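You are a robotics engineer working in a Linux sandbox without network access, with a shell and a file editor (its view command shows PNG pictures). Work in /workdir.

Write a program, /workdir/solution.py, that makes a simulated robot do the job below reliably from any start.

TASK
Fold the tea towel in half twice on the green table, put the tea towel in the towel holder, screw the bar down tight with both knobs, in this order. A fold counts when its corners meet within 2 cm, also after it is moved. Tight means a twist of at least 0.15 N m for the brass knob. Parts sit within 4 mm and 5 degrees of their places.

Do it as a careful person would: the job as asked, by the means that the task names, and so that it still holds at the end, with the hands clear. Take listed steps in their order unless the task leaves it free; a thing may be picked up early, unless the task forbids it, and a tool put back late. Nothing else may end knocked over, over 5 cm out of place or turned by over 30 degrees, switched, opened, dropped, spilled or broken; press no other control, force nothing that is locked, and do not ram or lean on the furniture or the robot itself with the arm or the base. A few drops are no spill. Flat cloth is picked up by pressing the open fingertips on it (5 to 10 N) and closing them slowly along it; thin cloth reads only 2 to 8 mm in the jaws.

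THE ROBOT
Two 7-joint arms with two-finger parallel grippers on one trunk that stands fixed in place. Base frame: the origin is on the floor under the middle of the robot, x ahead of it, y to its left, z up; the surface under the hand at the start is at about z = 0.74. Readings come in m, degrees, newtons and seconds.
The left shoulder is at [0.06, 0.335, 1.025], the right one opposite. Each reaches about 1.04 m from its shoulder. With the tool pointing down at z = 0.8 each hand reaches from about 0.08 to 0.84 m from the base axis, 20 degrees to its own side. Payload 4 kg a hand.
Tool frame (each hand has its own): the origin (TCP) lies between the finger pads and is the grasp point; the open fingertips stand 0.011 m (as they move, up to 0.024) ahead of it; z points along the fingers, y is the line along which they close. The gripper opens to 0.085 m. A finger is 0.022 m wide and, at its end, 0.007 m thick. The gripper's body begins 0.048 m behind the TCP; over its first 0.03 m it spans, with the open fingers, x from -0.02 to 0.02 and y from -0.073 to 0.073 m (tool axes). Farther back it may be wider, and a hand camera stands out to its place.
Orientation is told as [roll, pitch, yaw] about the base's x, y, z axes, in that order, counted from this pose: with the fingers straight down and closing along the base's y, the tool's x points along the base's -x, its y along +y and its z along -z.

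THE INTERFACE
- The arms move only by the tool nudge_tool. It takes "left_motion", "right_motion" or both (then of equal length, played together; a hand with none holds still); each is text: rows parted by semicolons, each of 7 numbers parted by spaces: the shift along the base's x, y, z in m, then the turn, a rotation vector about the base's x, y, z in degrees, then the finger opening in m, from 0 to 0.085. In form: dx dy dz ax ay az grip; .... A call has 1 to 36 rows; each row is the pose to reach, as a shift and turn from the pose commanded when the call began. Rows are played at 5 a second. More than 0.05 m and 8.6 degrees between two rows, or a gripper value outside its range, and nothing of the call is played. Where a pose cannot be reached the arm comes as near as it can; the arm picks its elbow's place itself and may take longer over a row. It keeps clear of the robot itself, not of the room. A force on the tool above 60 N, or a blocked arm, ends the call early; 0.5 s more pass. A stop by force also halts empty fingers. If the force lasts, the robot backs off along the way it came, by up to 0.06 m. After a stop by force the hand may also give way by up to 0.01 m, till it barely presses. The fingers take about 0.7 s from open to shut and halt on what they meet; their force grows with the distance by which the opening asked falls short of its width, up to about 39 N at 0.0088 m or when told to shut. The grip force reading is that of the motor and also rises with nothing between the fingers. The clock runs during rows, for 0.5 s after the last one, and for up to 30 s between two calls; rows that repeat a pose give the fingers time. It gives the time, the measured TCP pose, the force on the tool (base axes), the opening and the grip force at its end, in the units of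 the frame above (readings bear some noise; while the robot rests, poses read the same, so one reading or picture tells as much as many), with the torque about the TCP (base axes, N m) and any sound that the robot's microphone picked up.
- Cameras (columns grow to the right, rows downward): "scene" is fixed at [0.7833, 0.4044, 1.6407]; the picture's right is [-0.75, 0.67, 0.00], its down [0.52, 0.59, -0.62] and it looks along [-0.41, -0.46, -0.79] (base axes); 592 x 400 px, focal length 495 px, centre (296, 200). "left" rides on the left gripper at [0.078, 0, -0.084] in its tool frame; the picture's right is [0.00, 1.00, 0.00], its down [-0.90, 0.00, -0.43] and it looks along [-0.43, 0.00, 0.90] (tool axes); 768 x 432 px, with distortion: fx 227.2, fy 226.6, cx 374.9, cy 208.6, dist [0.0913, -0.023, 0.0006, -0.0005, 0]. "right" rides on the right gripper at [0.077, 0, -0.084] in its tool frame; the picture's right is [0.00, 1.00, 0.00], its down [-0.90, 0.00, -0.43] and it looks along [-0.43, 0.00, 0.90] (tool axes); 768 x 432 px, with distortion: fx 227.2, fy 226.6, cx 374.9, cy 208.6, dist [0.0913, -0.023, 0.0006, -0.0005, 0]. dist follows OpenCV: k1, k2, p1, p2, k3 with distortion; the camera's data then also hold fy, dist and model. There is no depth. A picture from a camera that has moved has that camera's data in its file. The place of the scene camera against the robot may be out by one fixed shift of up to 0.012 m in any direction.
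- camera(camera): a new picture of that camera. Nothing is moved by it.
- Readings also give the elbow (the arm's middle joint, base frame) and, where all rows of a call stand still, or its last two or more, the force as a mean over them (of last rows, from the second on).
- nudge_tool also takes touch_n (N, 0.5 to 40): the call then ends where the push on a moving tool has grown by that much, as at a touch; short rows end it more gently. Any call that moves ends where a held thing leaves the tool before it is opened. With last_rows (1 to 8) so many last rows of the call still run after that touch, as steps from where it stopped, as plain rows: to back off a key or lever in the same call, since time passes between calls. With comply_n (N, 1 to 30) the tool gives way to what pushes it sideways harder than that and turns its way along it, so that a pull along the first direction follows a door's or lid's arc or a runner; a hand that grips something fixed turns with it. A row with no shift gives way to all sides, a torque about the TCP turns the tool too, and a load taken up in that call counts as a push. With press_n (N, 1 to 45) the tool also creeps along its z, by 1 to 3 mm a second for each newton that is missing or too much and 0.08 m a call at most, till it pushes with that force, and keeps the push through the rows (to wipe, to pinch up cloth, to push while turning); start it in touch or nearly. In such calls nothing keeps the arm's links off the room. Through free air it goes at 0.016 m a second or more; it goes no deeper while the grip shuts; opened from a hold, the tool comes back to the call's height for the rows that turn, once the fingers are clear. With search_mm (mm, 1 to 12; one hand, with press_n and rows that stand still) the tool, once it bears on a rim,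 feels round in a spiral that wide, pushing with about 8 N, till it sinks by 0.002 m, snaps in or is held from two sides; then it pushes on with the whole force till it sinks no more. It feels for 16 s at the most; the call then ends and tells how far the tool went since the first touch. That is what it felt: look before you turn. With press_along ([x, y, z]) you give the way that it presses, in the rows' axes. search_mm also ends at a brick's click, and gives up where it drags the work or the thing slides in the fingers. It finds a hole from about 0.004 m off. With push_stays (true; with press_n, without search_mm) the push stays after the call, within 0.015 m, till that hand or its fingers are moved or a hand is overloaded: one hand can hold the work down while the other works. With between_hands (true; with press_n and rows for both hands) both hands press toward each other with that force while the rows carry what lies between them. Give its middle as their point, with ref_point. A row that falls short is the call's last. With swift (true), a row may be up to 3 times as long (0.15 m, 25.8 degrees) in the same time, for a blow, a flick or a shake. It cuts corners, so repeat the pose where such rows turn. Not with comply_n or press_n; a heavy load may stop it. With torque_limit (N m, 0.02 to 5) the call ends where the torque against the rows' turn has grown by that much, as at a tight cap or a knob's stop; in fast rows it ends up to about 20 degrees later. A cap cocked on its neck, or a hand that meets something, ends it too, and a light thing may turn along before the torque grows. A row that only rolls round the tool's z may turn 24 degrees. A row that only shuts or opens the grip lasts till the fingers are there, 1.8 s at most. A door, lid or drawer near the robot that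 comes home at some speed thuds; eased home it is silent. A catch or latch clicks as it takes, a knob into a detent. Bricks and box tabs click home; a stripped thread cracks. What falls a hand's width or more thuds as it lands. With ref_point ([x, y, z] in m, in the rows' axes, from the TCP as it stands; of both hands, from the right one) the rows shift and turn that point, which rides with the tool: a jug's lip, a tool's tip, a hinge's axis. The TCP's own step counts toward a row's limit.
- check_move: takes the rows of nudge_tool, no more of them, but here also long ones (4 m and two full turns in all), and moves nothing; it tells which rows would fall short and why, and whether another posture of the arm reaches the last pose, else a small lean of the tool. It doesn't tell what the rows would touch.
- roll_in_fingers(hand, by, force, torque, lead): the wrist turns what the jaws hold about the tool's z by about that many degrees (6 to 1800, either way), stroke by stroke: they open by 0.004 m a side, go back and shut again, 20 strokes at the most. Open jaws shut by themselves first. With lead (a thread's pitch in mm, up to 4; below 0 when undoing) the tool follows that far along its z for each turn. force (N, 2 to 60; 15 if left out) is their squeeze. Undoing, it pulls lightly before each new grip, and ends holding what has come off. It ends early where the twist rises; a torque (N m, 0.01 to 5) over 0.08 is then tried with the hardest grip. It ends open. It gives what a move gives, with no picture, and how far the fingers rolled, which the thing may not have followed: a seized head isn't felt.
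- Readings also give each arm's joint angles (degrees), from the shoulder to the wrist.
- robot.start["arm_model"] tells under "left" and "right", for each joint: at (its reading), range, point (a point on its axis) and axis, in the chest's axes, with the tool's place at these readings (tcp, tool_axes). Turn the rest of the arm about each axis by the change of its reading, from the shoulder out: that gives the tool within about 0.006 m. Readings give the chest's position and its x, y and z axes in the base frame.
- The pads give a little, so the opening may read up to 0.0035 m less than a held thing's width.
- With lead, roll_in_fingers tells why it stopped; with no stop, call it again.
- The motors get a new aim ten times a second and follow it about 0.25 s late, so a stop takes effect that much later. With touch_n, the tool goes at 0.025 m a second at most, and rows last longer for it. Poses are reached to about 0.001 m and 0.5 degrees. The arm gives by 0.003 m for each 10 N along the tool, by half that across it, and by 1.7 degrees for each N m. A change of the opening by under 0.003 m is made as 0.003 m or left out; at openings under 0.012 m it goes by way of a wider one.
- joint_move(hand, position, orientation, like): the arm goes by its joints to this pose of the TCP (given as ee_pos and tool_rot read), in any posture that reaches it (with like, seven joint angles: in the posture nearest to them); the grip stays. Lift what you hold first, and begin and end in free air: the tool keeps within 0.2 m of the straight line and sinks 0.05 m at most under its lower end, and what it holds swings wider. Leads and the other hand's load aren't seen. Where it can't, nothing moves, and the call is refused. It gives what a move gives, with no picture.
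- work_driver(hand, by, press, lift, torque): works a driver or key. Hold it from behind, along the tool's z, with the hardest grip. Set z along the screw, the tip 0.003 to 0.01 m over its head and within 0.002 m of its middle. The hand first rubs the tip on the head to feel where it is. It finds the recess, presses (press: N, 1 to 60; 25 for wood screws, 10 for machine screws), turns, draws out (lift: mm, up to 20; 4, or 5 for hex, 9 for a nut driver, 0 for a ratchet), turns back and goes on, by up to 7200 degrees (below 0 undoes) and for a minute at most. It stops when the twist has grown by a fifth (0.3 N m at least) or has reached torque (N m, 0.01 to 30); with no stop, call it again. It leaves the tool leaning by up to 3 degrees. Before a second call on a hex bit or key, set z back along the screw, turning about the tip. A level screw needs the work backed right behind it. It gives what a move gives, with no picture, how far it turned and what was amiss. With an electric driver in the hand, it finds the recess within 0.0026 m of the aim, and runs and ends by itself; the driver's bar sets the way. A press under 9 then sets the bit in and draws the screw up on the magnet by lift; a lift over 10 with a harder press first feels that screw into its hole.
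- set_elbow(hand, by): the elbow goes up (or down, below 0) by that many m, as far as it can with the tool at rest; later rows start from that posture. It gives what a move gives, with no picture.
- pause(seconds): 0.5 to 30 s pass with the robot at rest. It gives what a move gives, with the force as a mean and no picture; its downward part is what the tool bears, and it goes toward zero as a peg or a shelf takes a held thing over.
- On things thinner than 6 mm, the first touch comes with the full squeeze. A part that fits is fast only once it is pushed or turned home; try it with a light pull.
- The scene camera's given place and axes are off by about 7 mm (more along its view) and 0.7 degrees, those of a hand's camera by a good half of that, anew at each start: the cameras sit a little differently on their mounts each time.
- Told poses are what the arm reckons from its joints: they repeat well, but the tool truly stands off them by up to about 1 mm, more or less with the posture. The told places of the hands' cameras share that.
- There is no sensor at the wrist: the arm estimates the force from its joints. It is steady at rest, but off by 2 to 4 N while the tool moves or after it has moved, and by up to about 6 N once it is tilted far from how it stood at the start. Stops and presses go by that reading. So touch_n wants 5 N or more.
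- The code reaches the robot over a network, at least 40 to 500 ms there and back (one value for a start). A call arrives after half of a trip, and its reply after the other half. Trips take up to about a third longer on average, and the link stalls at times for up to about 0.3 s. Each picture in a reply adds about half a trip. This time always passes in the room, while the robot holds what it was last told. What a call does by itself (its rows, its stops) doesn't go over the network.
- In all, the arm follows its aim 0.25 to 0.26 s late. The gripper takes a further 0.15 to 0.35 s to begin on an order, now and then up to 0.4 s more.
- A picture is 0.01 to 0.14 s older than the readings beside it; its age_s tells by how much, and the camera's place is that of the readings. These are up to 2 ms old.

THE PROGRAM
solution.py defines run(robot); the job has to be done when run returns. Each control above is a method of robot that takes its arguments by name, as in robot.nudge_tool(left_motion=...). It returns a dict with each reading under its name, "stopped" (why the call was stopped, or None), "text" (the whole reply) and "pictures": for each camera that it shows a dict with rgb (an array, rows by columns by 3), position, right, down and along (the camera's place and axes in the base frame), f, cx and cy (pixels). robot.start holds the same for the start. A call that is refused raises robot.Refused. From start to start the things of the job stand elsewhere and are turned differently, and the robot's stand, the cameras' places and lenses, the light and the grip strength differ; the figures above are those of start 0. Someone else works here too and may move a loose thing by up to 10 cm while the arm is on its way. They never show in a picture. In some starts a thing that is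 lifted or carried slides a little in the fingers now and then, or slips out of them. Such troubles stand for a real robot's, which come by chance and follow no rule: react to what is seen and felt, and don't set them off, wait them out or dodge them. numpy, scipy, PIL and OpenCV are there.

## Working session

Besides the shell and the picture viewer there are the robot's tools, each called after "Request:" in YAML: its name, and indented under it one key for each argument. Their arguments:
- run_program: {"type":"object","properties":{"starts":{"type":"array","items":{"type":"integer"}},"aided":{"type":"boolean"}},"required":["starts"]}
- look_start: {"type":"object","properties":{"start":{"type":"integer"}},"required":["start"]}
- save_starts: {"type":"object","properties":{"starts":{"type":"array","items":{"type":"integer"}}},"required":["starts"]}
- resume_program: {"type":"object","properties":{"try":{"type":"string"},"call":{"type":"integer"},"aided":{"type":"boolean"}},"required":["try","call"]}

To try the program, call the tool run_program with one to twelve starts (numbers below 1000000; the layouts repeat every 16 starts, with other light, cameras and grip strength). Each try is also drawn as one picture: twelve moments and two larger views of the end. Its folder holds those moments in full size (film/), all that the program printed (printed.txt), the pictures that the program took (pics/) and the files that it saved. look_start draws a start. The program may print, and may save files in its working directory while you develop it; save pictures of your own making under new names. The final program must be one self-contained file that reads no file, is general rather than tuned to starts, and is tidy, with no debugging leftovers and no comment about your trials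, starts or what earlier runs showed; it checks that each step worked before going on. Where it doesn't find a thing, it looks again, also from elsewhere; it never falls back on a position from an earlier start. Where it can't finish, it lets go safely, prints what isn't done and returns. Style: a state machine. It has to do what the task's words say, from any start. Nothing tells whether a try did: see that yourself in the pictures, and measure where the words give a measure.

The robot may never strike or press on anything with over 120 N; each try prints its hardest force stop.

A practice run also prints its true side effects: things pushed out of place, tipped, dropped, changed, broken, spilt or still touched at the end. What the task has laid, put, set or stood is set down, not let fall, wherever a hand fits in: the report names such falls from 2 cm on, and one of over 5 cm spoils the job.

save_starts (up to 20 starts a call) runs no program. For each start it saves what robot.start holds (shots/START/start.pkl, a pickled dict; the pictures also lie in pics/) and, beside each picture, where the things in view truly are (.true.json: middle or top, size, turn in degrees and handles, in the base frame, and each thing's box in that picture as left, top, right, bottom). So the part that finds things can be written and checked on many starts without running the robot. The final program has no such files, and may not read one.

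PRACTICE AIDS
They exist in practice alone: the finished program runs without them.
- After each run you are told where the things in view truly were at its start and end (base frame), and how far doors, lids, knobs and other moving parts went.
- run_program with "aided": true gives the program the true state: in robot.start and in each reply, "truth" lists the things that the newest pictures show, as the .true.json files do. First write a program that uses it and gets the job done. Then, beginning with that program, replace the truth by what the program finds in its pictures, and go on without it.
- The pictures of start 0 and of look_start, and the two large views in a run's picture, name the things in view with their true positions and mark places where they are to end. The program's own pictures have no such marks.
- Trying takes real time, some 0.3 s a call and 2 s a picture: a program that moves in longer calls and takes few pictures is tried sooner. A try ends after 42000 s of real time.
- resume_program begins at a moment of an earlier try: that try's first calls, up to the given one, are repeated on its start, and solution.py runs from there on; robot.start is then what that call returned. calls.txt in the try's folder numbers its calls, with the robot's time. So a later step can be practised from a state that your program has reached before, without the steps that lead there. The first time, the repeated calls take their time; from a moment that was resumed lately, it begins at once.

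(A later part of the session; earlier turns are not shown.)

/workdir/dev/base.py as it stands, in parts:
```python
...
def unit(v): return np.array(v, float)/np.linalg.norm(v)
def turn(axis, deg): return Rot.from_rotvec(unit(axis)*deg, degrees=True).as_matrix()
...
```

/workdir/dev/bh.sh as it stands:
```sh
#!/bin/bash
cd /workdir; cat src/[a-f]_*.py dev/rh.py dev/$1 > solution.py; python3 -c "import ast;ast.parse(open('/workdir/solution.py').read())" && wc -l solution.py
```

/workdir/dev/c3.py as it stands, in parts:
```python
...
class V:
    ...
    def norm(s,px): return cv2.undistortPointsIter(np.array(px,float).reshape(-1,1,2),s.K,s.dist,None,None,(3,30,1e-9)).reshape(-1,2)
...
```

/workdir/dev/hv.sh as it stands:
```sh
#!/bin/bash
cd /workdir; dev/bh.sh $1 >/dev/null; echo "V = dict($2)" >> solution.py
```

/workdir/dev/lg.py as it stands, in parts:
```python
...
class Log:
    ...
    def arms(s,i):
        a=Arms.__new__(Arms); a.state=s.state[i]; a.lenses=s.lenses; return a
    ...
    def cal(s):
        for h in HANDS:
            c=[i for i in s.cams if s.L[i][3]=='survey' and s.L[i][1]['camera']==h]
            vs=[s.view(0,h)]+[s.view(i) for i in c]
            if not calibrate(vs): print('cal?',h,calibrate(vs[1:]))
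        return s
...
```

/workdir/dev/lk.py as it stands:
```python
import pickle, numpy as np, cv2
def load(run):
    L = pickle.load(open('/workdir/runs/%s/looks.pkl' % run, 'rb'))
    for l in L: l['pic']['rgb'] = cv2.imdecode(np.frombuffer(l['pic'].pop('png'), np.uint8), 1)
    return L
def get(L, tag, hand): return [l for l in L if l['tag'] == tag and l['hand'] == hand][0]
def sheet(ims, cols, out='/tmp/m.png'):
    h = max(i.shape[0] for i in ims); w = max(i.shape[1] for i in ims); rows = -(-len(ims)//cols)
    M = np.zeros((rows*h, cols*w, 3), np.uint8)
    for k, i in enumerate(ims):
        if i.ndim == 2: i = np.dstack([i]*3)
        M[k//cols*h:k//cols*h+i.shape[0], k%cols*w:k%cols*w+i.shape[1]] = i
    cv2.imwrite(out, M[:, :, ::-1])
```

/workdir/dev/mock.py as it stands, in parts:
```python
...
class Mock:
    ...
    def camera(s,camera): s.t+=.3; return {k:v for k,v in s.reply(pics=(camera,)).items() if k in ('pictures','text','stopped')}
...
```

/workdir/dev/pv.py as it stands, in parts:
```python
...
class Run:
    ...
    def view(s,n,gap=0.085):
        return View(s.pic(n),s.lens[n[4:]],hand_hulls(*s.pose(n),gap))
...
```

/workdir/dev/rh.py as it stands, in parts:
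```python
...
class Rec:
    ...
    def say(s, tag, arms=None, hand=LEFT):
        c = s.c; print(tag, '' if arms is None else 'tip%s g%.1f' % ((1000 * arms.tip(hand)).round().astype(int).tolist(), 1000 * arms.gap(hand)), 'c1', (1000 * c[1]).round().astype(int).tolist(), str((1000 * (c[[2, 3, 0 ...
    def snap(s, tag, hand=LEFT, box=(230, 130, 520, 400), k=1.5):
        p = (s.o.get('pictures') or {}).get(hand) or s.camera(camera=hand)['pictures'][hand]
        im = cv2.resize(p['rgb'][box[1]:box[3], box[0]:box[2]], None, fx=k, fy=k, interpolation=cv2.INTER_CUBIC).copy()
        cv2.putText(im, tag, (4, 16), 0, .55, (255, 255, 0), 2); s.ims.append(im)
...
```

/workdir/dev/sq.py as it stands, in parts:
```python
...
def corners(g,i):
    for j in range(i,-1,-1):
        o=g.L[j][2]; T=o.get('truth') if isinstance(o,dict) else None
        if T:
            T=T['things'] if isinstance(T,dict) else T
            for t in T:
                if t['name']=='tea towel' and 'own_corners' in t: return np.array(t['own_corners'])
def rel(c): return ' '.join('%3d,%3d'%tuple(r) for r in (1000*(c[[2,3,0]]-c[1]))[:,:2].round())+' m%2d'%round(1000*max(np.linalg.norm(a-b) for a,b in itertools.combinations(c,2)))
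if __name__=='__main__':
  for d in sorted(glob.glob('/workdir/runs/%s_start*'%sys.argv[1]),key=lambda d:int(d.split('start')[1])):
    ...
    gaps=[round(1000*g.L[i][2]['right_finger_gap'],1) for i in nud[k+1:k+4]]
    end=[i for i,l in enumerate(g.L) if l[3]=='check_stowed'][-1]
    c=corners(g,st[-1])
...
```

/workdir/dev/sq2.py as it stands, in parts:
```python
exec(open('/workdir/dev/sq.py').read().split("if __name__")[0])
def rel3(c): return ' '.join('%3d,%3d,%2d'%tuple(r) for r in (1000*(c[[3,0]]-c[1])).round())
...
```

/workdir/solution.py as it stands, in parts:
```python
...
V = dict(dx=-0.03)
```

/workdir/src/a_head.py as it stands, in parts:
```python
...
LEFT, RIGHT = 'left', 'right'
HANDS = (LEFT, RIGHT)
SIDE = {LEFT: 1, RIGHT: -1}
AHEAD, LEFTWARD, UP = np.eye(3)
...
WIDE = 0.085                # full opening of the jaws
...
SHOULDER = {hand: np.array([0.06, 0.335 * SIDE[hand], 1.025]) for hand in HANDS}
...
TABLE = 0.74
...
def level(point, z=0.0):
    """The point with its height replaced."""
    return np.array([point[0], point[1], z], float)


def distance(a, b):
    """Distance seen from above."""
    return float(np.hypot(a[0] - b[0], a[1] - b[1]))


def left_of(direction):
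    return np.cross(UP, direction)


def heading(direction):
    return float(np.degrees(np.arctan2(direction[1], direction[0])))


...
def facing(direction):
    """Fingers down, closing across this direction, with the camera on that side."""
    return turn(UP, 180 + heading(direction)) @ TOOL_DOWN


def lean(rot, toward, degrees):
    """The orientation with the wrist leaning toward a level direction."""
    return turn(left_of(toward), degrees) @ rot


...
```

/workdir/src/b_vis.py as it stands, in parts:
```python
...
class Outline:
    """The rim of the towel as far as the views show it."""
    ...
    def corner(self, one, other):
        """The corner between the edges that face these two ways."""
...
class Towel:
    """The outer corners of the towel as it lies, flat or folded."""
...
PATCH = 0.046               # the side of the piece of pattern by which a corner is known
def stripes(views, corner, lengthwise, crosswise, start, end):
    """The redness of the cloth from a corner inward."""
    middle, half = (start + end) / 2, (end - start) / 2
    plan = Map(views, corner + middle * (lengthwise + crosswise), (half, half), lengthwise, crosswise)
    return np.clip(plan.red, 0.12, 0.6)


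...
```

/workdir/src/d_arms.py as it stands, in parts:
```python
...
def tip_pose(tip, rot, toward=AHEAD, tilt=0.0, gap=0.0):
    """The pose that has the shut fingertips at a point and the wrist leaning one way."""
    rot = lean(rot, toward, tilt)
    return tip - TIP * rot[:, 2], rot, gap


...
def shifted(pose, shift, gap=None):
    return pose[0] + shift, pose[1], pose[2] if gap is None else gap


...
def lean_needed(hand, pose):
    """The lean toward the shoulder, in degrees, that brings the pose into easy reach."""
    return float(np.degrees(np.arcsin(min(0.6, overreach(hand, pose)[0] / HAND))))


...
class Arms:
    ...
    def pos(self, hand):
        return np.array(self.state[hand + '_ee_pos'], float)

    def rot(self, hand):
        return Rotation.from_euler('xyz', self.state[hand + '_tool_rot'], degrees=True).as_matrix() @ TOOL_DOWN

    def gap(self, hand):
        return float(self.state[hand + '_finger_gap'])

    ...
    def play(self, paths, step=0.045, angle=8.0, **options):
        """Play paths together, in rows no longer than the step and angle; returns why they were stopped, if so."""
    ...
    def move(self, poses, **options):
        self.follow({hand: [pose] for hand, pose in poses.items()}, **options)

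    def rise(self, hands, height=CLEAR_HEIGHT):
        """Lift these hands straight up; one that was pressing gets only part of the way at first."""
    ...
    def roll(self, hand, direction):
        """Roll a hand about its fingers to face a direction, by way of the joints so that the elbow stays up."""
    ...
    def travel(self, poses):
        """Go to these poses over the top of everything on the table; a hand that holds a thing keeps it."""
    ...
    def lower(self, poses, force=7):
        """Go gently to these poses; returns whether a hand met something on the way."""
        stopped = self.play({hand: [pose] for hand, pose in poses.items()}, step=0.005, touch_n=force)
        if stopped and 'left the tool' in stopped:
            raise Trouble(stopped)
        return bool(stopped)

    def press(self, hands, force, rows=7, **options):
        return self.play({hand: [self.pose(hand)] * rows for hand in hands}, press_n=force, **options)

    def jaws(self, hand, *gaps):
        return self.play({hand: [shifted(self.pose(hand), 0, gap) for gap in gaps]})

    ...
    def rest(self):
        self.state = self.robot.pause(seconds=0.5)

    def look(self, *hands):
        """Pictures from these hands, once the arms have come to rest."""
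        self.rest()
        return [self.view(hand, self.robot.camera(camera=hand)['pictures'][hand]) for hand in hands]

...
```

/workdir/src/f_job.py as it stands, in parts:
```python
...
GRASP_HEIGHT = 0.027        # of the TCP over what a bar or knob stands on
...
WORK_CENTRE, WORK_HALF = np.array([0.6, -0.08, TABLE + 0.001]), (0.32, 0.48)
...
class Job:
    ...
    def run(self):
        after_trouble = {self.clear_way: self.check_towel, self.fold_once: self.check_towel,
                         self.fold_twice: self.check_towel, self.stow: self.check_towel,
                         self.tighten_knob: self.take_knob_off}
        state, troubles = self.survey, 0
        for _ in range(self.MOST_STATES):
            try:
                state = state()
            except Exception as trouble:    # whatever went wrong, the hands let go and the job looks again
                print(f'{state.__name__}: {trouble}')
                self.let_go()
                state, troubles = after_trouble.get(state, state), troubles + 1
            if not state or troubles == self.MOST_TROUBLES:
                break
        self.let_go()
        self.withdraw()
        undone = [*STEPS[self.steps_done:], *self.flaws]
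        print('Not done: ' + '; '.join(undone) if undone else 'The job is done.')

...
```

Request:
resume_program:
  try: "046_start206"
  call: 106
  aided: true

```text
start 206: the program ran to its end; ended at 300 s after 12 calls; force stops 0; side effects: tea towel is still touched; picture: runs/047_start206/film.png
truly, at the start (base frame, m): tea towel middle [0.585, 0.08, 0.741], its own corners [[0.802, -0.074, 0.741], [0.804, 0.237, 0.741], [0.366, 0.238, 0.741], [0.367, -0.077, 0.742]], 99% lying open; green table top [0.675, 0.29, 0.74], turned 90.0 degrees; towel holder top [0.515, -0.265, 0.748], turned -180.0 degrees; holder bar middle [0.544, -0.099, 0.748], turned -178.0 degrees; brass knob middle [0.76, -0.169, 0.749], turned 74.0 degrees; brass knob middle [0.716, -0.17, 0.749], turned 83.0 degrees; towel holder middle [0.515, -0.265, 0.772], turned -180.0 degrees
truly, at the end (base frame, m): tea towel middle [0.496, -0.074, 0.762], its own corners [[0.57, 0.005, 0.747], [0.58, 0.017, 0.741], [0.58, 0.019, 0.743], [0.577, 0.021, 0.749]], 23% lying open; green table top [0.675, 0.29, 0.74], turned 90.0 degrees; towel holder top [0.515, -0.265, 0.748], turned -180.0 degrees; holder bar middle [0.544, -0.099, 0.748], turned -178.0 degrees; brass knob middle [0.76, -0.169, 0.749], turned 74.0 degrees; brass knob middle [0.716, -0.17, 0.749], turned 83.0 degrees; towel holder middle [0.515, -0.265, 0.772], turned -180.0 degrees; yellow t-shirt middle [0.601, 0.53, 0.742], its own corners (two of the hem, then the upper outer ends) [[0.369, 0.364, 0.742], [0.369, 0.697, 0.742], [0.716, 0.783, 0.743], [0.716, 0.278, 0.743]], the middle of its top edge [0.804, 0.53, 0.742], 100% lying open
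{'dx': -0.03}
start tip[437, 22, 805] g84.8 c1 [633, 168, 741] [[0,3,2],[-2,5,10],[-8,-10,20]] max 24
pinch F[0.7, -0.2, 7.1] tip[450, 48, 743] g4.1 c1 [635, 162, 741] [[0,2,2],[-2,5,9],[-10,-10,17]] max 22
lift tip[446, -4, 793] g2.7 c1 [604, 122, 741] [[0,2,2],[-2,5,8],[-8,-7,8]] max 13
drag tip[444, -131, 800] g2.7 c1 [581, 17, 741] [[-1,2,2],[-4,4,8],[-11,-12,6]] max 18
real 264
```

```bash
cd /workdir; for r in 010 011 012 013 014 015 017 019 020 021 022 024; do d=$(ls -d runs/${r}_* | head -1); echo "== $r: $(grep -h -i -m3 '^STOW\|^CREASE' $d/solution.py | tr '\n' ' ')"; sed -n '/^def setup/,$p' $d/solution.py | grep -i "stow\|share" | head -3; done; python3 - <<'E'
import re,glob
for R in ('024','028'):
  for d in sorted(glob.glob('/workdir/runs/%s_start*'%R),key=lambda d:int(d.split('start')[1])):
    t=open(d+'/printed.txt').read()
    L=re.findall(r'TRUE (\w+) c1.*?rel (.*?) max (\d+)',t)
    i=[k for k,l in enumerate(L) if l[0]=='stow']
    if not i: continue
    f=lambda l:' '.join('%3d,%3d,%2d'%tuple(x) for x in eval(l[1])[1:])
    print(d[-11:].replace('_start','/').ljust(8),f(L[i[0]-1]),'|',f(L[i[-1]]),'|',f(L[i[-1]+1]))
E
```

```text
== 010: 
== 011: 
== 012: 
== 013: 
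== 014: 
== 015: STOW_DEPTH, STOW_SHARE = 0.030, 0.32 
== 017: STOW_DEPTH, STOW_SHARE = 0.030, 0.32 
== 019: STOW_DEPTH, STOW_SHARE, STOW_YAW = 0.030, 0.44, -3.0 
    global STOW_SHARE, STOW_YAW
    if v % 3 == 1: STOW_SHARE, STOW_YAW = 0.52, 0.0
== 020: STOW_DEPTH, STOW_SHARE, STOW_YAW = 0.030, 0.44, -3.0 
== 021: STOW_DEPTH, STOW_SHARE, STOW_YAW = 0.030, 0.44, -3.0 
== 022: STOW_DEPTH, STOW_SHARE, STOW_YAW = 0.030, 0.44, -3.0 
== 024: STOW_DEPTH, STOW_SHARE, STOW_YAW = 0.030, 0.32, -7.0 
024/12     5,  0, 6   4, -9, 7 |   6, -1, 5   8,-12, 5 |   6, -1, 5   8, -9, 5
024/13     3,  1, 9  -4, -7,13 |   3,  2, 7  -1,-12, 6 |   3,  2, 6   2, -8, 6
024/14     6,  2, 8   1, -8,11 |   6,  0, 6   7,-12, 6 |   6,  0, 5   7, -6, 6
024/15     1,  6, 7  -4, -2, 7 |  -4,  3, 7 -15,-22, 6 |  -2,  4, 7  -2, -6,14
024/33     3,  5, 6   1, -3, 7 |   4,  1, 5   5,-10, 6 |   4,  2, 5   4, -5, 6
024/34     1,  4, 5  -1, -6, 6 |   1,  1, 7 -13,-28,-1 |   3, 15,26   6,  3,18
024/35     7,  1, 7   3, -8,15 |   3,  1, 7  -2,-14,14 |   4,  1, 7   4, -7,12
024/36    12, 10, 5  18, -7, 6 |  15,  4,12  22,-17, 4 |   9,  7,26  16,  1, 7
024/37     6,  1, 7   4, -8, 7 |   5,  1, 5  -4,-16,-4 |   5,  2, 6   3, -6, 3
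024/38     6,  3, 5   3, -6, 6 |   8,  1, 4   9, -8, 5 |   8,  1, 4   9, -8, 5
024/39     3,  4, 4  -1, -5, 6 |   4,  2, 4   1,-11, 5 |   4,  3, 3   3, -7, 5
/028/0     8,  1, 6   4, -7, 7 |  10, -2, 5  11,-11, 6 |  10, -2, 5  11,-11, 6
/028/1     2,  4, 8  -3, -6,13 |   3,  1, 7   2,-11,12 |   4,  3, 6   3, -5, 7
/028/2     8,  1, 5   5, -7, 6 |  11, -1, 5  13,-11, 5 |  11, -1, 4  11, -6, 6
/028/3    20,-67,13  14,-78, 7 |  18,-73,12  12,-83, 7 |  23,-79,14  19,-90, 7
/028/4    -2,  3, 5  -7, -7, 6 |  -2,  0, 6  -7,-32, 7 |  -3,  3, 6   1,-10,23
/028/5     1,  4, 7  -2, -5, 7 |  -3,  2, 8 -16,-27, 6 |   2, 16, 6   2, 10,14
/028/6     4,  2, 7   2, -6, 7 |   6,  1, 7   9, -8, 6 |   6,  1, 7   9, -8, 6
/028/7    11, -1, 7   8,-11,16 |  12, -2, 5  16,-14, 5 |  12, -2, 4  14, -7, 5
/028/8     6,  3, 5   3, -5, 6 |   8,  3, 5   8, -6, 6 |   8,  3, 5   8, -6, 6
/028/9     6,  4, 5   0, -5, 6 |   6,  2, 4   4,-10, 5 |   6,  2, 4   4,-10, 5
028/10     7, -1, 7   4,-12,18 |   9, -2, 5  12,-15, 5 |   9, -2, 5  11, -9, 6
028/11     2,  2, 5   1, -6, 6 |   4,  0, 6   7, -8, 6 |   4,  0, 6   7, -8, 6
```

View /workdir/runs/047_start206/m.png

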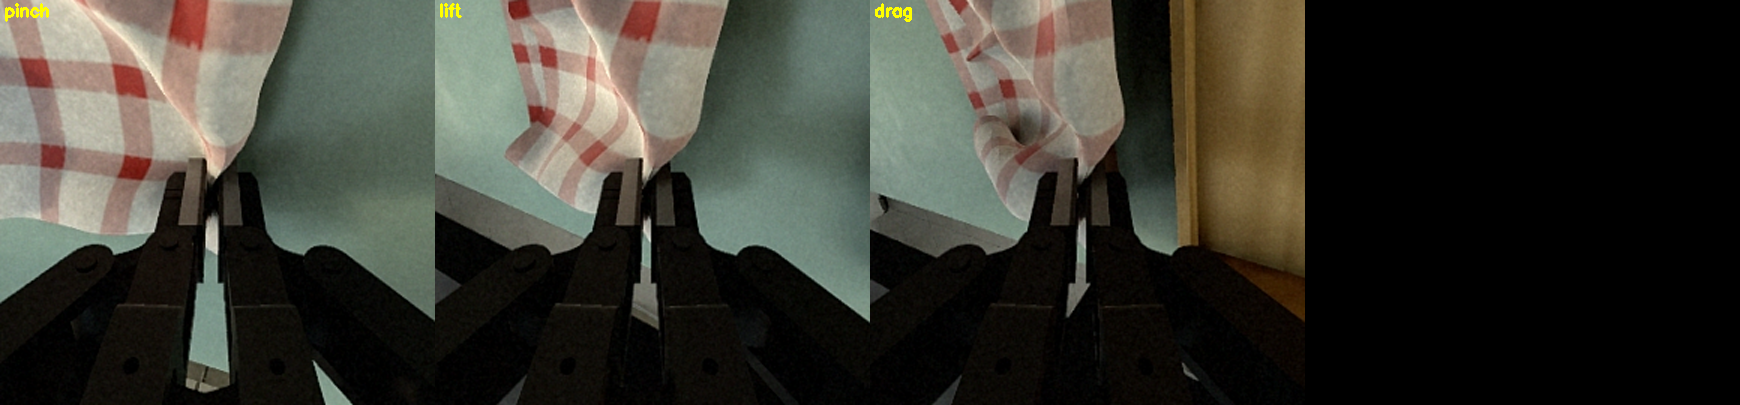

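```bash
cd /workdir; cat > dev/h6.py <<'E'
def experiment(arms, R):
    fw = unit(level(arms.rot(RIGHT)[:, 0])); lf = left_of(fw); rot = facing(fw); print(V)
    eye = arms.pose(RIGHT); B = dict(hand=RIGHT, box=(280, 60, 560, 320))
    arms.look(RIGHT); R.say('start', arms, RIGHT)
    def side(tag):
        c = level(R.c[0], TABLE + .012)
        arms.travel({RIGHT: (c + np.array([.0, -.075, .075]), lean(facing(-LEFTWARD), -LEFTWARD, 25), WIDE)}); arms.look(RIGHT); R.snap(tag, hand=RIGHT, box=(240, 130, 520, 390)); R.say(tag, arms, RIGHT)
    side('before')
    for inset, force in V['pats']:
        spot = level(R.c[0] - inset * (fw + lf), TABLE + .014)
        arms.travel({RIGHT: tip_pose(spot + 0.03 * UP, rot)})
        arms.move({RIGHT: tip_pose(spot, rot)}, step=0.012)
        arms.press([RIGHT], force, rows=5); R.say('pressed', arms, RIGHT)
        pose = arms.pose(RIGHT)
        arms.play({RIGHT: [shifted(pose, z * UP) for z in (0.005, 0.015, 0.035)]}); R.say('up', arms, RIGHT)
        side('pat %.3f' % inset)
E
dev/hv.sh h6.py "pats=[(0.012,3),(0.025,6)]"
```

```text
(no output)
```

Request:
resume_program:
  try: "046_start204"
  call: 156
  aided: true

```text
start 204: the program ran to its end; ended at 361 s after 28 calls; force stops 0; side effects: none; picture: runs/048_start204/film.png
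truly, at the start (base frame, m): tea towel middle [0.585, 0.08, 0.741], its own corners [[0.802, -0.074, 0.741], [0.804, 0.237, 0.741], [0.366, 0.238, 0.741], [0.367, -0.077, 0.742]], 99% lying open; green table top [0.675, 0.29, 0.74], turned 90.0 degrees; towel holder top [0.515, -0.265, 0.748], turned -180.0 degrees; holder bar middle [0.508, -0.101, 0.748], turned 177.0 degrees; brass knob middle [0.73, -0.153, 0.749], turned 124.0 degrees; brass knob middle [0.77, -0.226, 0.749], turned 124.0 degrees; towel holder middle [0.515, -0.265, 0.772], turned -180.0 degrees
truly, at the end (base frame, m): tea towel middle [0.513, -0.263, 0.752], its own corners [[0.615, -0.188, 0.755], [0.604, -0.179, 0.749], [0.605, -0.179, 0.75], [0.612, -0.181, 0.754]], 26% lying open; green table top [0.675, 0.29, 0.74], turned 90.0 degrees; towel holder top [0.515, -0.265, 0.748], turned -180.0 degrees; holder bar middle [0.508, -0.101, 0.748], turned 177.0 degrees; brass knob middle [0.73, -0.153, 0.749], turned 124.0 degrees; brass knob middle [0.77, -0.226, 0.749], turned 124.0 degrees; towel holder middle [0.515, -0.265, 0.772], turned -180.0 degrees; yellow t-shirt middle [0.601, 0.53, 0.742], its own corners (two of the hem, then the upper outer ends) [[0.369, 0.364, 0.742], [0.369, 0.697, 0.742], [0.716, 0.783, 0.743], [0.716, 0.278, 0.743]], the middle of its top edge [0.804, 0.53, 0.742], 100% lying open
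{'pats': [(0.012, 3), (0.025, 6)]}
start tip[524, -195, 836] g84.8 c1 [604, -179, 749] [[1,0,1],[8,-2,6],[9,-10,16]] max 21
before tip[614, -254, 806] g84.8 c1 [604, -179, 749] [[1,0,1],[8,-2,6],[9,-10,16]] max 21
pressed tip[602, -201, 752] g0.0 c1 [604, -179, 749] [[2,-1,0],[8,-2,1],[10,-9,2]] max 14
up tip[602, -202, 786] g0.0 c1 [604, -179, 749] [[2,0,1],[8,-2,5],[10,-9,6]] max 15
pat 0.012 tip[614, -252, 805] g85.1 c1 [604, -179, 749] [[2,0,1],[8,-2,5],[10,-9,6]] max 15
pressed tip[591, -214, 752] g0.0 c1 [604, -179, 749] [[2,-1,8],[8,-3,8],[11,-9,8]] max 16
up tip[589, -214, 783] g0.0 c1 [604, -179, 749] [[1,0,1],[8,-2,5],[11,-9,6]] max 15
pat 0.025 tip[615, -253, 806] g85.1 c1 [604, -179, 749] [[1,0,1],[8,-2,5],[11,-9,6]] max 15
real 259
```

View /workdir/runs/048_start204/m.png

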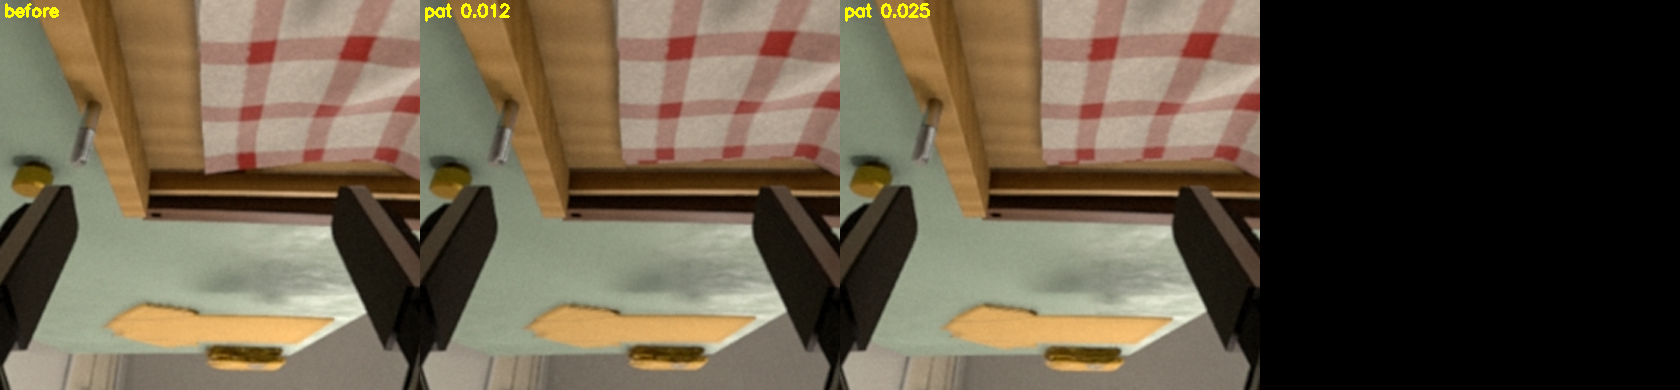

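```bash
cd /workdir; cat dev/lg.py; cat src/c_parts.py
```

```text
import sys, pickle; sys.path.insert(0,'/workdir/dev')
from lk import sheet
for f in ('a_head','b_vis','c_parts','d_arms','e_cloth','f_job'): exec(open('/workdir/src/%s.py'%f).read())
np.set_printoptions(precision=4,suppress=True,linewidth=200)
class Log:
    def __init__(s,run):
        s.L=pickle.load(open('/workdir/runs/%s/log.pkl'%run,'rb')); s.lenses={h:Lens() for h in HANDS}
        s.state=[]; st=None
        for n,kw,o,w in s.L:
            if isinstance(o,dict) and 'left_ee_pos' in o: st=o
            s.state.append(st)
        s.cams=[i for i,l in enumerate(s.L) if l[0]=='camera']
    def arms(s,i):
        a=Arms.__new__(Arms); a.state=s.state[i]; a.lenses=s.lenses; return a
    def pic(s,i,h=None):
        h=h or s.L[i][1]['camera']; p=dict(s.L[i][2]['pictures'][h]); p['rgb']=cv2.imdecode(np.frombuffer(p['png'],np.uint8),1); return p
    def view(s,i,h=None):
        h=h or s.L[i][1]['camera']; return s.arms(i).view(h,s.pic(i,h))
    def cal(s):
        for h in HANDS:
            c=[i for i in s.cams if s.L[i][3]=='survey' and s.L[i][1]['camera']==h]
            vs=[s.view(0,h)]+[s.view(i) for i in c]
            if not calibrate(vs): print('cal?',h,calibrate(vs[1:]))
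        return s
    def truth(s,i,name):
        for j in range(i,-1,-1):
            o=s.L[j][2]
            T=o.get('truth') if isinstance(o,dict) else None
            if T:
                T=T['things'] if isinstance(T,dict) else T
                r=[t for t in T if t['name']==name and ('centre' in t)]
                if r: return r
    def list(s,a=0,b=None,hands=HANDS):
        for i,(n,kw,o,w) in list(enumerate(s.L))[a:b]:
            if n=='pause': continue
            if n=='camera': print(i,w,'camera',kw['camera']); continue
            if not isinstance(o,dict): print(i,w,n,'REFUSED',o); continue
            ex={k:v for k,v in kw.items() if 'motion' not in k}; rows=max([len(v.split(';')) for k,v in kw.items() if 'motion' in k]+[0])
            print(i,w[:8],n[:5],rows,ex or '','%.0fs'%o['time_s'],' '.join('%s%s r%s g%.1f F%s'%(h[0],np.round(o[h+'_ee_pos'],3).tolist(),np.round(o[h+'_tool_rot']).astype(int).tolist(),1000*o[h+'_finger_gap'],np.round(o[h+'_ft_force']).astype(int).tolist()) for h in hands if h+'_motion' in kw or n!='nudge_tool').replace(', ',','),(o['stopped'] or '')[:60])
def show(plan, mask=None, pts=(), k=1):
    G=np.exp(plan.light)*130; im=np.dstack([G*np.exp(plan.red-.1),G,G*np.exp(plan.blue-.05)])*plan.seen[...,None]
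    im=np.clip(im,0,255).astype(np.uint8)
    if mask is not None: im[mask&~ndimage.binary_erosion(mask)]=(0,0,255)
    im=cv2.resize(im,None,fx=k,fy=k,interpolation=cv2.INTER_NEAREST)
    for i,p in enumerate(pts):
        c=(plan.cells(np.array(p))+.5)*k; cv2.drawMarker(im,(int(c[1]),int(c[0])),[(255,255,0),(0,255,255),(255,0,255),(0,255,0)][i%4],0,7)
    return im[::-1,::-1]

# ---------------------------------------------------------------- the rigid parts

class Part:
    """Where a long part lies: its middle and the direction of its length."""

    def __init__(self, near_end, far_end):
        self.centre = (near_end + far_end) / 2
        self.forward = unit(level(far_end - near_end))
        self.left = left_of(self.forward)
        self.span = distance(near_end, far_end)

    def at(self, forward=0.0, left=0.0, z=TABLE):
        return level(self.centre + forward * self.forward + left * self.left, z)

    def local(self, point):
        return np.array([self.forward, self.left]) @ (point - self.centre)

    def outside(self, point, length=HOLDER_LENGTH, width=HOLDER_WIDTH):
        """How far a point lies outside an oblong about the middle."""
        return (np.abs(self.local(point)) - (length / 2, width / 2)).max()


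def blobs(plan, mask, smallest, largest):
    """The middles and cells of the mask's roundish pieces whose width lies in a range."""
    labels, _ = ndimage.label(mask)
    for number, box in enumerate(ndimage.find_objects(labels), 1):
        cells = np.argwhere(labels[box] == number) + [box[0].start, box[1].start]
        if smallest < 2 * plan.step * np.sqrt(len(cells) / np.pi) < largest:
            narrow, long = np.linalg.eigvalsh(np.cov(cells.T))
            if long < 4 * narrow:
                yield plan.place(cells.mean(axis=0)), cells


def holes(plan):
    """Black spots of the size of the bar's holes, in brown wood."""
    light = plan.light + plan.red
    around = cv2.morphologyEx(np.where(plan.seen, light, -3), cv2.MORPH_CLOSE, disc(0.006 / plan.step))
    darker = np.where(plan.seen, around - light, 0)
    black = darker > np.maximum(0.35, 0.5 * ndimage.maximum_filter(darker, int(0.008 / plan.step)))
    brown = plan.mean_near(plan.red > 0.2, plan.seen & (darker < 0.2), 0.007)
    return [spot for spot, cells in blobs(plan, black, 0.004, 0.011) if brown[tuple(cells.T)].mean() > 0.75]


def crossing(eye, spot, other_eye, other_spot):
    """The point that two cameras see in these directions, or None if the rays miss each other."""
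    ray, other_ray = unit(spot - eye), unit(other_spot - other_eye)
    (far, other_far), *_ = np.linalg.lstsq(np.column_stack([ray, -other_ray]), other_eye - eye, rcond=None)
    point, other_point = eye + far * ray, other_eye + other_far * other_ray
    return (point + other_point) / 2 if np.linalg.norm(point - other_point) < 0.003 else None


def find_bar(views, centre, half):
    """The bar, by two holes that show in two views and the dark wood between them, or None."""
    sights = [[(view.place, spot) for spot in holes(Map([view], level(centre, TABLE + 0.03), half))] for view in views]
    points = [crossing(*sight, *other) for sight in sights[0] for others in sights[1:] for other in others]
    points = sorted((p for p in points if p is not None and 0.006 < p[2] - TABLE < 0.09), key=lambda p: p[0])
    best = 0.7, None
    for near, far in combinations(points, 2):
        misfit = abs(np.linalg.norm(far - near) - STUD_SPAN)
        if misfit < 0.008:
            plan = Map(views[:2], (near + far) / 2, (STUD_SPAN / 2 - 0.015, 0.003), unit(far - near), left_of(unit(far - near)))
            wooden = plan.seen & (plan.red > 0.2) & (plan.blue > -0.62) & (plan.blue < 0.03)
            share = wooden.sum() / max(plan.seen.sum(), plan.seen.size / 3) - 10 * misfit
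            if share > best[0]:
                best = share, (near, far)
    return best[1]


def holes_near(view, expected):
    """The directions in which the holes nearest to these points show, or None."""
    spots = holes(Map([view], np.mean(expected, axis=0), (0.22, 0.22)))
    rays = []
    for point in expected:
        seen = [view.place + (spot - view.place) * (point - view.place)[2] / (spot - view.place)[2] for spot in spots]
        nearest = min(seen, key=lambda spot: distance(spot, point), default=None)
        if nearest is None or distance(nearest, point) > 0.045:
            return None
        rays.append(nearest)
    return np.array(rays)


def knob_mask(plan, holder):
    """Where knobs show. Off the holder there is no light wood, so there the pale glare on a knob counts too."""
    brass, outside = plan.brass(), np.zeros(plan.shape, bool)
    if holder:
        box = np.array([holder.at(x * HOLDER_LENGTH / 2, y * HOLDER_WIDTH / 2, TABLE + z * END_WALL)
                        for x in (-1, 1) for y in (-1, 1) for z in (0, 1)])
        inside = np.any([plan.behind(view, [box]) for view in plan.views], axis=0)
        outside = ~plan.within(inside, 0.002)
        glare = ((plan.red - plan.blue > 0.45) | (plan.red > 0.1) & (plan.light > 0.1)) & ~plan.dark_wood()
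        glare &= outside & plan.within(brass & outside, 0.02) & ~plan.within(plan.whites(), 0.026)
        brass = brass & (inside | outside) | glare
    body = plan.morph(ndimage.binary_fill_holes(brass), cv2.MORPH_OPEN, 0.005)

    # Two knobs that touch are cut apart midway between their thickest places.
    labels, _ = ndimage.label(body)
    pair = outside & body & (np.bincount(labels.ravel())[labels] * plan.step ** 2 < 0.0015)
    depth = ndimage.distance_transform_edt(pair) * plan.step
    peaks = (depth > 0.007) & (depth == ndimage.maximum_filter(depth, int(0.015 / plan.step)))
    cores, _ = ndimage.label(plan.within(peaks, 0.006))
    owner = cores[tuple(ndimage.distance_transform_edt(cores == 0, return_distances=False, return_indices=True))]
    return body & ~(pair & (ndimage.maximum_filter(owner, 3) > owner))


def find_knobs(views, centre, half, base=TABLE, holder=None):
    """The middles of the brass knobs that stand on a level."""
    def stands_out(spot, cells):
        """Wood in the shade can look like brass, but it is redder and much like the wood around it."""
        blob = np.zeros(plan.shape, bool)
        blob[tuple(cells.T)] = True
        ring = plan.seen & plan.within(blob, 0.008) & ~plan.within(blob, 0.003)
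        if holder and holder.outside(spot) > 0.008 and plan.green()[ring].mean() > 0.5:
            return True
        return np.median(plan.blue[ring]) - np.median(plan.blue[blob]) > 2.5 * np.median(plan.red[blob]) - 0.25

    plan = Map(views, level(centre, base + KNOB_HEIGHT / 2), half)
    clear = ndimage.binary_erosion(plan.seen, iterations=2)
    return [spot for spot, cells in blobs(plan, knob_mask(plan, holder), 0.019, 0.038)
            if clear[tuple(cells.T)].all() and stands_out(spot, cells)]


def knob_lie(view, knob, holder):
    """How far the top of a knob is tilted from straight up, and toward where, by its outline seen from above."""
    plan = Map([view], knob, (0.035, 0.035), step=0.0005)
    labels, _ = ndimage.label(knob_mask(plan, holder))
    body = (labels == labels[tuple(np.array(labels.shape) // 2)]) & (labels > 0)
    if not body.any():
        raise Trouble('the knob cannot be made out')
    ways = np.array([turn(UP, angle) @ AHEAD for angle in range(0, 360, 10)])
    extents = (plan.place(np.argwhere(body)) @ ways.T).max(axis=0)
    rims = np.concatenate([radius * ways + (height - KNOB_HEIGHT / 2) * UP for radius, height in KNOB_RIMS])

    def misfit(lie):
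        """What is left of the difference in outline after a shift and an even swelling."""
        rays = knob + rims @ lean(np.eye(3), lie[1], lie[0]).T - view.place
        outline = view.place + rays * (knob - view.place)[2] / rays[:, 2:]
        return np.linalg.lstsq(ways + UP, extents - (outline @ ways.T).max(axis=0), rcond=None)[1][0]

    tilt, toward = min(((tilt, way) for tilt in KNOB_TILTS for way in ways), key=misfit)
    light = (plan.light + plan.red)[ndimage.binary_erosion(body, iterations=10)]
    hole_shows = light.size and np.mean(light < np.percentile(light, 75) - 0.6) > 0.08
    return 180 if hole_shows and not tilt else tilt, toward


def find_oblong(plan, contrast, length, width, least):
    """The oblong of this size along whose rim the contrast most exceeds that around it, or None."""
    depth = ndimage.distance_transform_edt(np.pad(np.ones((int(length / plan.step), int(width / plan.step))), 6))
    rim, ring = (depth > 0) & (depth < 7), depth == 0
    template = (rim / rim.sum() - ring / ring.sum()).astype(np.float32)
    middle, best = (np.array(contrast.shape) - 1) / 2, (least, None)
    for angle in np.arange(-45, 45.1, 1.5):
        warp = cv2.getRotationMatrix2D(tuple(middle[::-1]), -angle, 1)
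        turned = cv2.warpAffine(contrast.astype(np.float32), warp, contrast.shape[::-1])
        _, score, _, corner = cv2.minMaxLoc(cv2.matchTemplate(turned, template, cv2.TM_CCORR))
        if score > best[0]:
            cell = np.array(corner) + (np.array(template.shape[::-1]) - 1) / 2
            spot = plan.place((cv2.invertAffineTransform(warp) @ [*cell, 1])[::-1])
            half = turn(UP, angle) @ AHEAD * length / 2
            best = score, Part(spot - half, spot + half)
    return best[1]


def find_holder(views, centre, half):
    """The holder, by the light wood along its rim and the table around it, or None."""
    plan = Map(views, level(centre, TABLE + 0.7 * END_WALL), half, step=0.002)
    return find_oblong(plan, (1.0 * plan.light_wood() - plan.green()) / 2, HOLDER_LENGTH, HOLDER_WIDTH, 0.3)


def find_bar_by_shape(views, centre, half):
    """The bar, however it lies, as a strip of dark wood, or None."""
    plan = Map(views, level(centre, TABLE + BAR_WIDTH), half, step=0.002)
    return find_oblong(plan, plan.dark_wood(), BAR_LENGTH, BAR_HEIGHT, 0.45)


def find_stud(view, near, base):
    """The steel stud that stands on wood near a point, seen from above, or None."""
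    plan = Map([view], level(near, (base + TABLE + STUD_TOP) / 2), (0.024, 0.024), step=0.00025)
    wood = plan.seen & (plan.red > 0.24)
    if wood.mean() < 0.1:
        return None
    woodiness = np.clip((plan.red - 0.12) / (np.median(plan.red[wood]) - 0.12), 0, 0.9)
    radius = plan.step * np.hypot(*np.mgrid[-22:23, -22:23])
    spot, ring = radius < 0.0026, (radius > 0.0036) & (radius < 0.0054)
    score = cv2.filter2D(woodiness, -1, ring / ring.sum() - spot / spot.sum())
    score *= plan.mean_near(plan.red, plan.seen, 0.0012) > 0.05
    score *= ndimage.binary_erosion(plan.seen, iterations=22)
    if score.max() < 0.35:
        return None
    labels, _ = ndimage.label(score > 0.7 * score.max())
    return plan.place(ndimage.center_of_mass(labels == labels.flat[score.argmax()]))
```

```bash
cd /workdir; cat > dev/tset.py <<'E'
# dataset of corner measurements from the logs
exec(open('/workdir/dev/sq.py').read().split("if __name__")[0])
import os
from multiprocessing import Pool
def one(run):
    out=[]
    try:
        g=Log(run).cal()
        c={h:[i for i in g.cams if g.L[i][3]=='survey' and g.L[i][1]['camera']==h][-3:] for h in HANDS}
        vs=[g.view(i) for h in HANDS for i in c[h]];t=Towel(Outline(vs,WORK_CENTRE,WORK_HALF))
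        P={(end,hand):stripes(vs,cs[hand],sign*t.forward,-SIDE[hand]*t.left,0.002,0.002+PATCH) for end,cs,sign in(('near',t.near,1),('far',t.far,-1)) for hand in HANDS}
        for i in g.cams:
            w=g.L[i][3]
            if w not in('check_towel','check_stowed'): continue
            h=g.L[i][1]['camera'];a=g.arms(i)
            if abs(a.pos(h)[2]-.86)>.006 or abs(heading(a.rot(h)[:,0]))>30: continue
            C=corners(g,i);fw=unit(level(a.rot(h)[:,0]));v=g.view(i);tray=w=='check_stowed'
            twice=distance(C[1],C[2])<.15;side=LEFT if twice or distance(v.place,C[2])<distance(v.place,C[1]) else RIGHT
            true=C[0] if twice else C[3 if side==LEFT else 0];patch=P['far',RIGHT] if twice else P['near',side]
            o=SIDE[side]*left_of(fw);cor=level(v.place+.012*(fw+o),TABLE+.001+.009*tray)
            try: outer=Outline([v],cor-.04*(fw+o)+.002*UP,(.13,.13),tray).corner(fw,o)
            except Trouble: continue
            pk=[]
            for angle in range(-21,22,3):
                axes=turn(UP,angle)@-fw,turn(UP,angle)@-o
                sc=cv2.matchTemplate(stripes([v],outer+.003*UP,*axes,-.005,.1),patch,cv2.TM_CCOEFF_NORMED)
                for cell in 1+np.argwhere(((sc==ndimage.maximum_filter(sc,15))&(sc>.4))[1:,1:]): pk.append((sc[tuple(cell)],outer+(-.007+.001*cell)@np.array(axes),np.array(axes),angle))
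            out.append(dict(run=run,i=i,stage=1+twice+tray,true=true,outer=outer,pk=pk,inw=-fw-o))
    except Exception as e: print(run,repr(e))
    return out
runs=[d.split('/')[-2] for d in sorted(glob.glob('/workdir/runs/0[12]*/log.pkl')) if d.split('/')[-2][:3] in('017','019','023','024','027','028')]
with Pool(4) as p: D=sum(p.map(one,runs),[])
pickle.dump(D,open('/workdir/dev/tset.pkl','wb'));print(len(D),np.bincount([d['stage'] for d in D]))
E
nproc; OMP_NUM_THREADS=1 python3 dev/tset.py
```

```text
2
cal? right True
189 [  0   0 105  84]
```

```bash
cd /workdir; sed -i 's/twice=distance(C\[1\],C\[2\])<.15;side=LEFT if twice or distance(v.place,C\[2\])<distance(v.place,C\[1\])/twice=distance(C[1],C[0])<.15;side=LEFT if twice or distance(v.place,C[1])<distance(v.place,C[0])/; s/C\[3 if side==LEFT else 0\]/C[2 if side==LEFT else 3]/; s/Pool(4)/Pool(2)/' dev/tset.py; OMP_NUM_THREADS=1 python3 dev/tset.py; cat > dev/tev.py <<'E'
exec(open('/workdir/dev/lg.py').read())
D=pickle.load(open('/workdir/dev/tset.pkl','rb'))
def old(d):
    pk=[p for p in d['pk'] if abs(p[3])<=15];good=[p for p in pk if p[0]>.8*max(q[0] for q in pk)]
    o=min(good,key=lambda p:(p[1]-d['outer'])@d['inw'])[1];return max((p for p in good if distance(p[1],o)<.015),key=lambda p:p[0])
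def new(d):
    pk=d['pk'];b=max(pk,key=lambda p:p[0])
    def need(p):
        m=(b[2]+p[2])/2@(p[1]-b[1])/.039;return min(.93,.75+15*.039*np.linalg.norm(m-m.round()))
    good=[p for p in pk if p[0]>=need(p)*b[0]]
    o=min(good,key=lambda p:(p[1]-d['outer'])@d['inw'])[1];return max((p for p in good if distance(p[1],o)<.015),key=lambda p:p[0])
rat=[]
for d in D:
    if not d['pk']: print('none',d['run'],d['i']);continue
    b=max(d['pk'],key=lambda p:p[0]);near=[p for p in d['pk'] if distance(p[1],d['true'])<.008]
    t=max(near,key=lambda p:p[0]) if near else None
    if t: m=(b[2]+t[2])/2@(t[1]-b[1])/.039;mis=39*np.linalg.norm(m-m.round());rat.append((t[0]/b[0],mis))
    e=[1000*distance(f(d)[1],d['true']) for f in(old,new)]
    if max(e)>7 or not t or t[0]/b[0]<.88: print(d['run'],d['i'],d['stage'],'true',(1000*(d['true']-d['outer'])).round(),'err',np.round(e),'best %.2f'%b[0],'t %.2f mis %.0f ang %d'%(t[0]/b[0],mis,t[3]) if t else None)
print(np.percentile(rat,[0,2,10,50,90,98,100],axis=0).T)
E
python3 dev/tev.py
```

```text
cal? right True
232 [  0 105  46  81]
017_start0 59 1 true [ 2.  2. 13.] err [4. 4.] best 0.97 t 0.88 mis 2 ang 3
017_start10 100 1 true [-5. -1. -1.] err [11. 11.] best 0.98 t 0.85 mis 2 ang 9
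017_start7 104 2 true [-13. -44.  18.] err [7. 7.] best 0.97 t 1.00 mis 0 ang 0
019_start0 55 1 true [ 1. 11. 14.] err [34.  5.] best 0.98 t 0.80 mis 2 ang 3
019_start0 91 1 true [-8.  0.  0.] err [15. 15.] best 0.96 t 0.66 mis 10 ang 15
019_start0 122 1 true [-8. -1.  0.] err [14. 14.] best 0.97 t 0.73 mis 8 ang 12
019_start0 147 1 true [-9. -0.  0.] err [14. 14.] best 0.96 t 0.74 mis 9 ang 12
019_start1 74 1 true [-3. -0. -1.] err [15. 15.] best 0.93 None
019_start1 82 1 true [-6. -0. -1.] err [14. 14.] best 0.92 None
019_start1 90 1 true [-10.  -1.  -1.] err [22. 17.] best 0.95 None
019_start10 91 1 true [ 30. -37.   0.] err [38. 38.] best 0.86 None
019_start10 135 1 true [ 30. -37.   0.] err [38. 38.] best 0.86 None
019_start10 179 1 true [ 30. -37.   0.] err [38. 38.] best 0.86 None
019_start3 135 3 true [-26. -32.   2.] err [31. 31.] best 0.97 t 1.00 mis 0 ang 6
019_start4 74 1 true [-1.  1.  0.] err [18. 18.] best 0.94 None
019_start4 82 1 true [-1.  0.  0.] err [18. 18.] best 0.94 None
019_start4 90 1 true [0. 1. 0.] err [19. 19.] best 0.94 None
019_start4 144 2 true [-1. -0. -1.] err [18. 18.] best 0.94 None
019_start4 152 2 true [-3. -0. -1.] err [27. 27.] best 0.92 None
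019_start4 160 2 true [-3.  1. -1.] err [26. 26.] best 0.96 None
019_start6 83 2 true [-10. -26.  17.] err [11. 11.] best 0.95 None
019_start6 91 2 true [ -9. -27.  18.] err [11. 11.] best 0.96 None
019_start6 99 2 true [ -9. -27.  18.] err [11. 11.] best 0.96 None
019_start7 91 1 true [-4.  1.  0.] err [15. 15.] best 0.93 None
019_start7 125 1 true [-5.  0.  0.] err [17. 17.] best 0.92 t 0.52 mis 15 ang 21
019_start7 159 1 true [-4.  0.  0.] err [16. 16.] best 0.93 None
019_start9 74 1 true [-1. -1. -1.] err [15. 15.] best 0.96 t 0.54 mis 3 ang 21
019_start9 99 1 true [-1. -1. -1.] err [14. 14.] best 0.96 None
019_start9 124 1 true [-0. -0. -1.] err [15. 15.] best 0.97 None
027_start11 125 3 true [ 12. -32.   2.] err [5. 5.] best 0.95 t 0.88 mis 5 ang 6
027_start2 142 3 true [ 11. -37.   2.] err [4. 4.] best 0.98 t 0.86 mis 5 ang 3
[[ 0.5246  0.756   0.932   0.9949  1.      1.      1.    ]
 [ 0.      0.      0.      1.      3.5489  5.1796 15.4487]]
```

```bash
cd /workdir; python3 - <<'E'
exec(open('/workdir/dev/pv.py').read())
r=Run('/workdir/runs/046_start211');p,R=r.pose('321_right');print(p,R.round(3).tolist())
E
cat > dev/h7.py <<'E'
def experiment(arms, R):
    arms.asked[RIGHT] = 0.0
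    def knob(tag):
        o = R.o if R.o.get('pictures') else R.camera(camera='scene')
        T = o['truth']; T = T['things'] if isinstance(T, dict) else T
        print(tag, 'tcp', arms.pos(RIGHT).round(3), 'g%.1f' % (1000 * arms.gap(RIGHT)), arms.state['stopped'], [(t['centre'], t.get('tilt')) for t in T if 'knob' in t['name'] and 'centre' in t and t['centre'][0] > .5], arms.state.get('sound'))
    back = -unit(level(np.array([.81, -.11, 0]) - SHOULDER[RIGHT]))
    pose = np.array([.81, -.11, .767]), facing(AHEAD), .04
    rot = lean(facing(-back), back, lean_needed(RIGHT, pose) + 4); print(rot.round(3).tolist())
    B = dict(hand=RIGHT, box=(230, 130, 520, 400))
    point = np.array([.724, -.265, 0]); knob('start'); R.snap('start', **B)
    arms.roll(RIGHT, rot[:, 0]); knob('rolled'); R.snap('rolled', **B)
    arms.travel({RIGHT: (level(point, TABLE + GRASP_HEIGHT + 0.025), rot, 0.0)}); knob('above'); R.snap('above', **B)
    arms.lower({RIGHT: (level(point, TABLE + GRASP_HEIGHT - 0.004), rot, 0.0)}); knob('low'); R.snap('low', **B)
    arms.jaws(RIGHT, 0.034, 0.036, 0.036); knob('open'); R.snap('open', **B)
    arms.rise([RIGHT], TABLE + 0.115); knob('up'); R.snap('up', **B)
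    arms.rest(); arms.rest(); knob('later')
E
dev/hv.sh h7.py ""
```

```text
[ 0.81037481 -0.1100061   0.79185839] [[0.925, 0.285, 0.251], [0.274, -0.958, 0.08], [0.263, -0.005, -0.965]]
```

Request:
resume_program:
  try: "046_start211"
  call: 288
  aided: true

```text
start 211: the program ran to its end; ended at 703 s after 19 calls; force stops 0; side effects: none; picture: runs/049_start211/film.png
truly, at the start (base frame, m): tea towel middle [0.585, 0.08, 0.741], its own corners [[0.802, -0.074, 0.741], [0.804, 0.237, 0.741], [0.366, 0.238, 0.741], [0.367, -0.077, 0.742]], 99% lying open; green table top [0.675, 0.29, 0.74], turned 90.0 degrees; towel holder top [0.515, -0.265, 0.748], turned -180.0 degrees; holder bar middle [0.512, -0.113, 0.748], turned 174.0 degrees; brass knob middle [0.746, -0.096, 0.749], turned 69.0 degrees; brass knob middle [0.712, -0.143, 0.749], turned 83.0 degrees; towel holder middle [0.515, -0.265, 0.772], turned -180.0 degrees
truly, at the end (base frame, m): tea towel middle [0.509, -0.264, 0.752], its own corners [[0.607, -0.188, 0.763], [0.598, -0.178, 0.749], [0.6, -0.178, 0.751], [0.605, -0.178, 0.755]], 26% lying open; green table top [0.675, 0.29, 0.74], turned 90.0 degrees; towel holder top [0.515, -0.265, 0.748], turned 180.0 degrees; holder bar middle [0.515, -0.265, 0.786], turned -180.0 degrees; brass knob middle [0.867, -0.011, 0.751], turned -152.0 degrees; brass knob middle [0.373, -0.265, 0.803], turned -25.0 degrees; towel holder middle [0.515, -0.265, 0.772], turned 180.0 degrees; yellow t-shirt middle [0.601, 0.53, 0.742], its own corners (two of the hem, then the upper outer ends) [[0.369, 0.364, 0.742], [0.369, 0.697, 0.742], [0.716, 0.783, 0.743], [0.716, 0.278, 0.743]], the middle of its top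 edge [0.804, 0.53, 0.742], 100% lying open
[[0.925, 0.287, 0.25], [0.277, -0.958, 0.075], [0.261, 0.0, -0.965]]
start tcp [ 0.724 -0.247  0.9  ] g24.2 None [([0.724, -0.244, 0.883], 16)] None
  NOTE stopped (right hand): the held thing left the tool; the commanded pose is now the measured one
rolled tcp [ 0.725 -0.246  0.901] g0.0 stopped (right hand): the held thing left the tool; the commanded pose is now the measured one [([0.852, -0.038, 0.753], 43)] None
above tcp [ 0.724 -0.265  0.792] g0.0 None [([0.867, -0.011, 0.751], 90)] None
low tcp [ 0.724 -0.265  0.765] g0.0 None [] None
open tcp [ 0.724 -0.265  0.764] g36.7 None [] None
up tcp [ 0.723 -0.265  0.854] g36.7 None [] None
later tcp [ 0.723 -0.265  0.853] g36.7 None [([0.867, -0.011, 0.751], 90)] None
real 77
```

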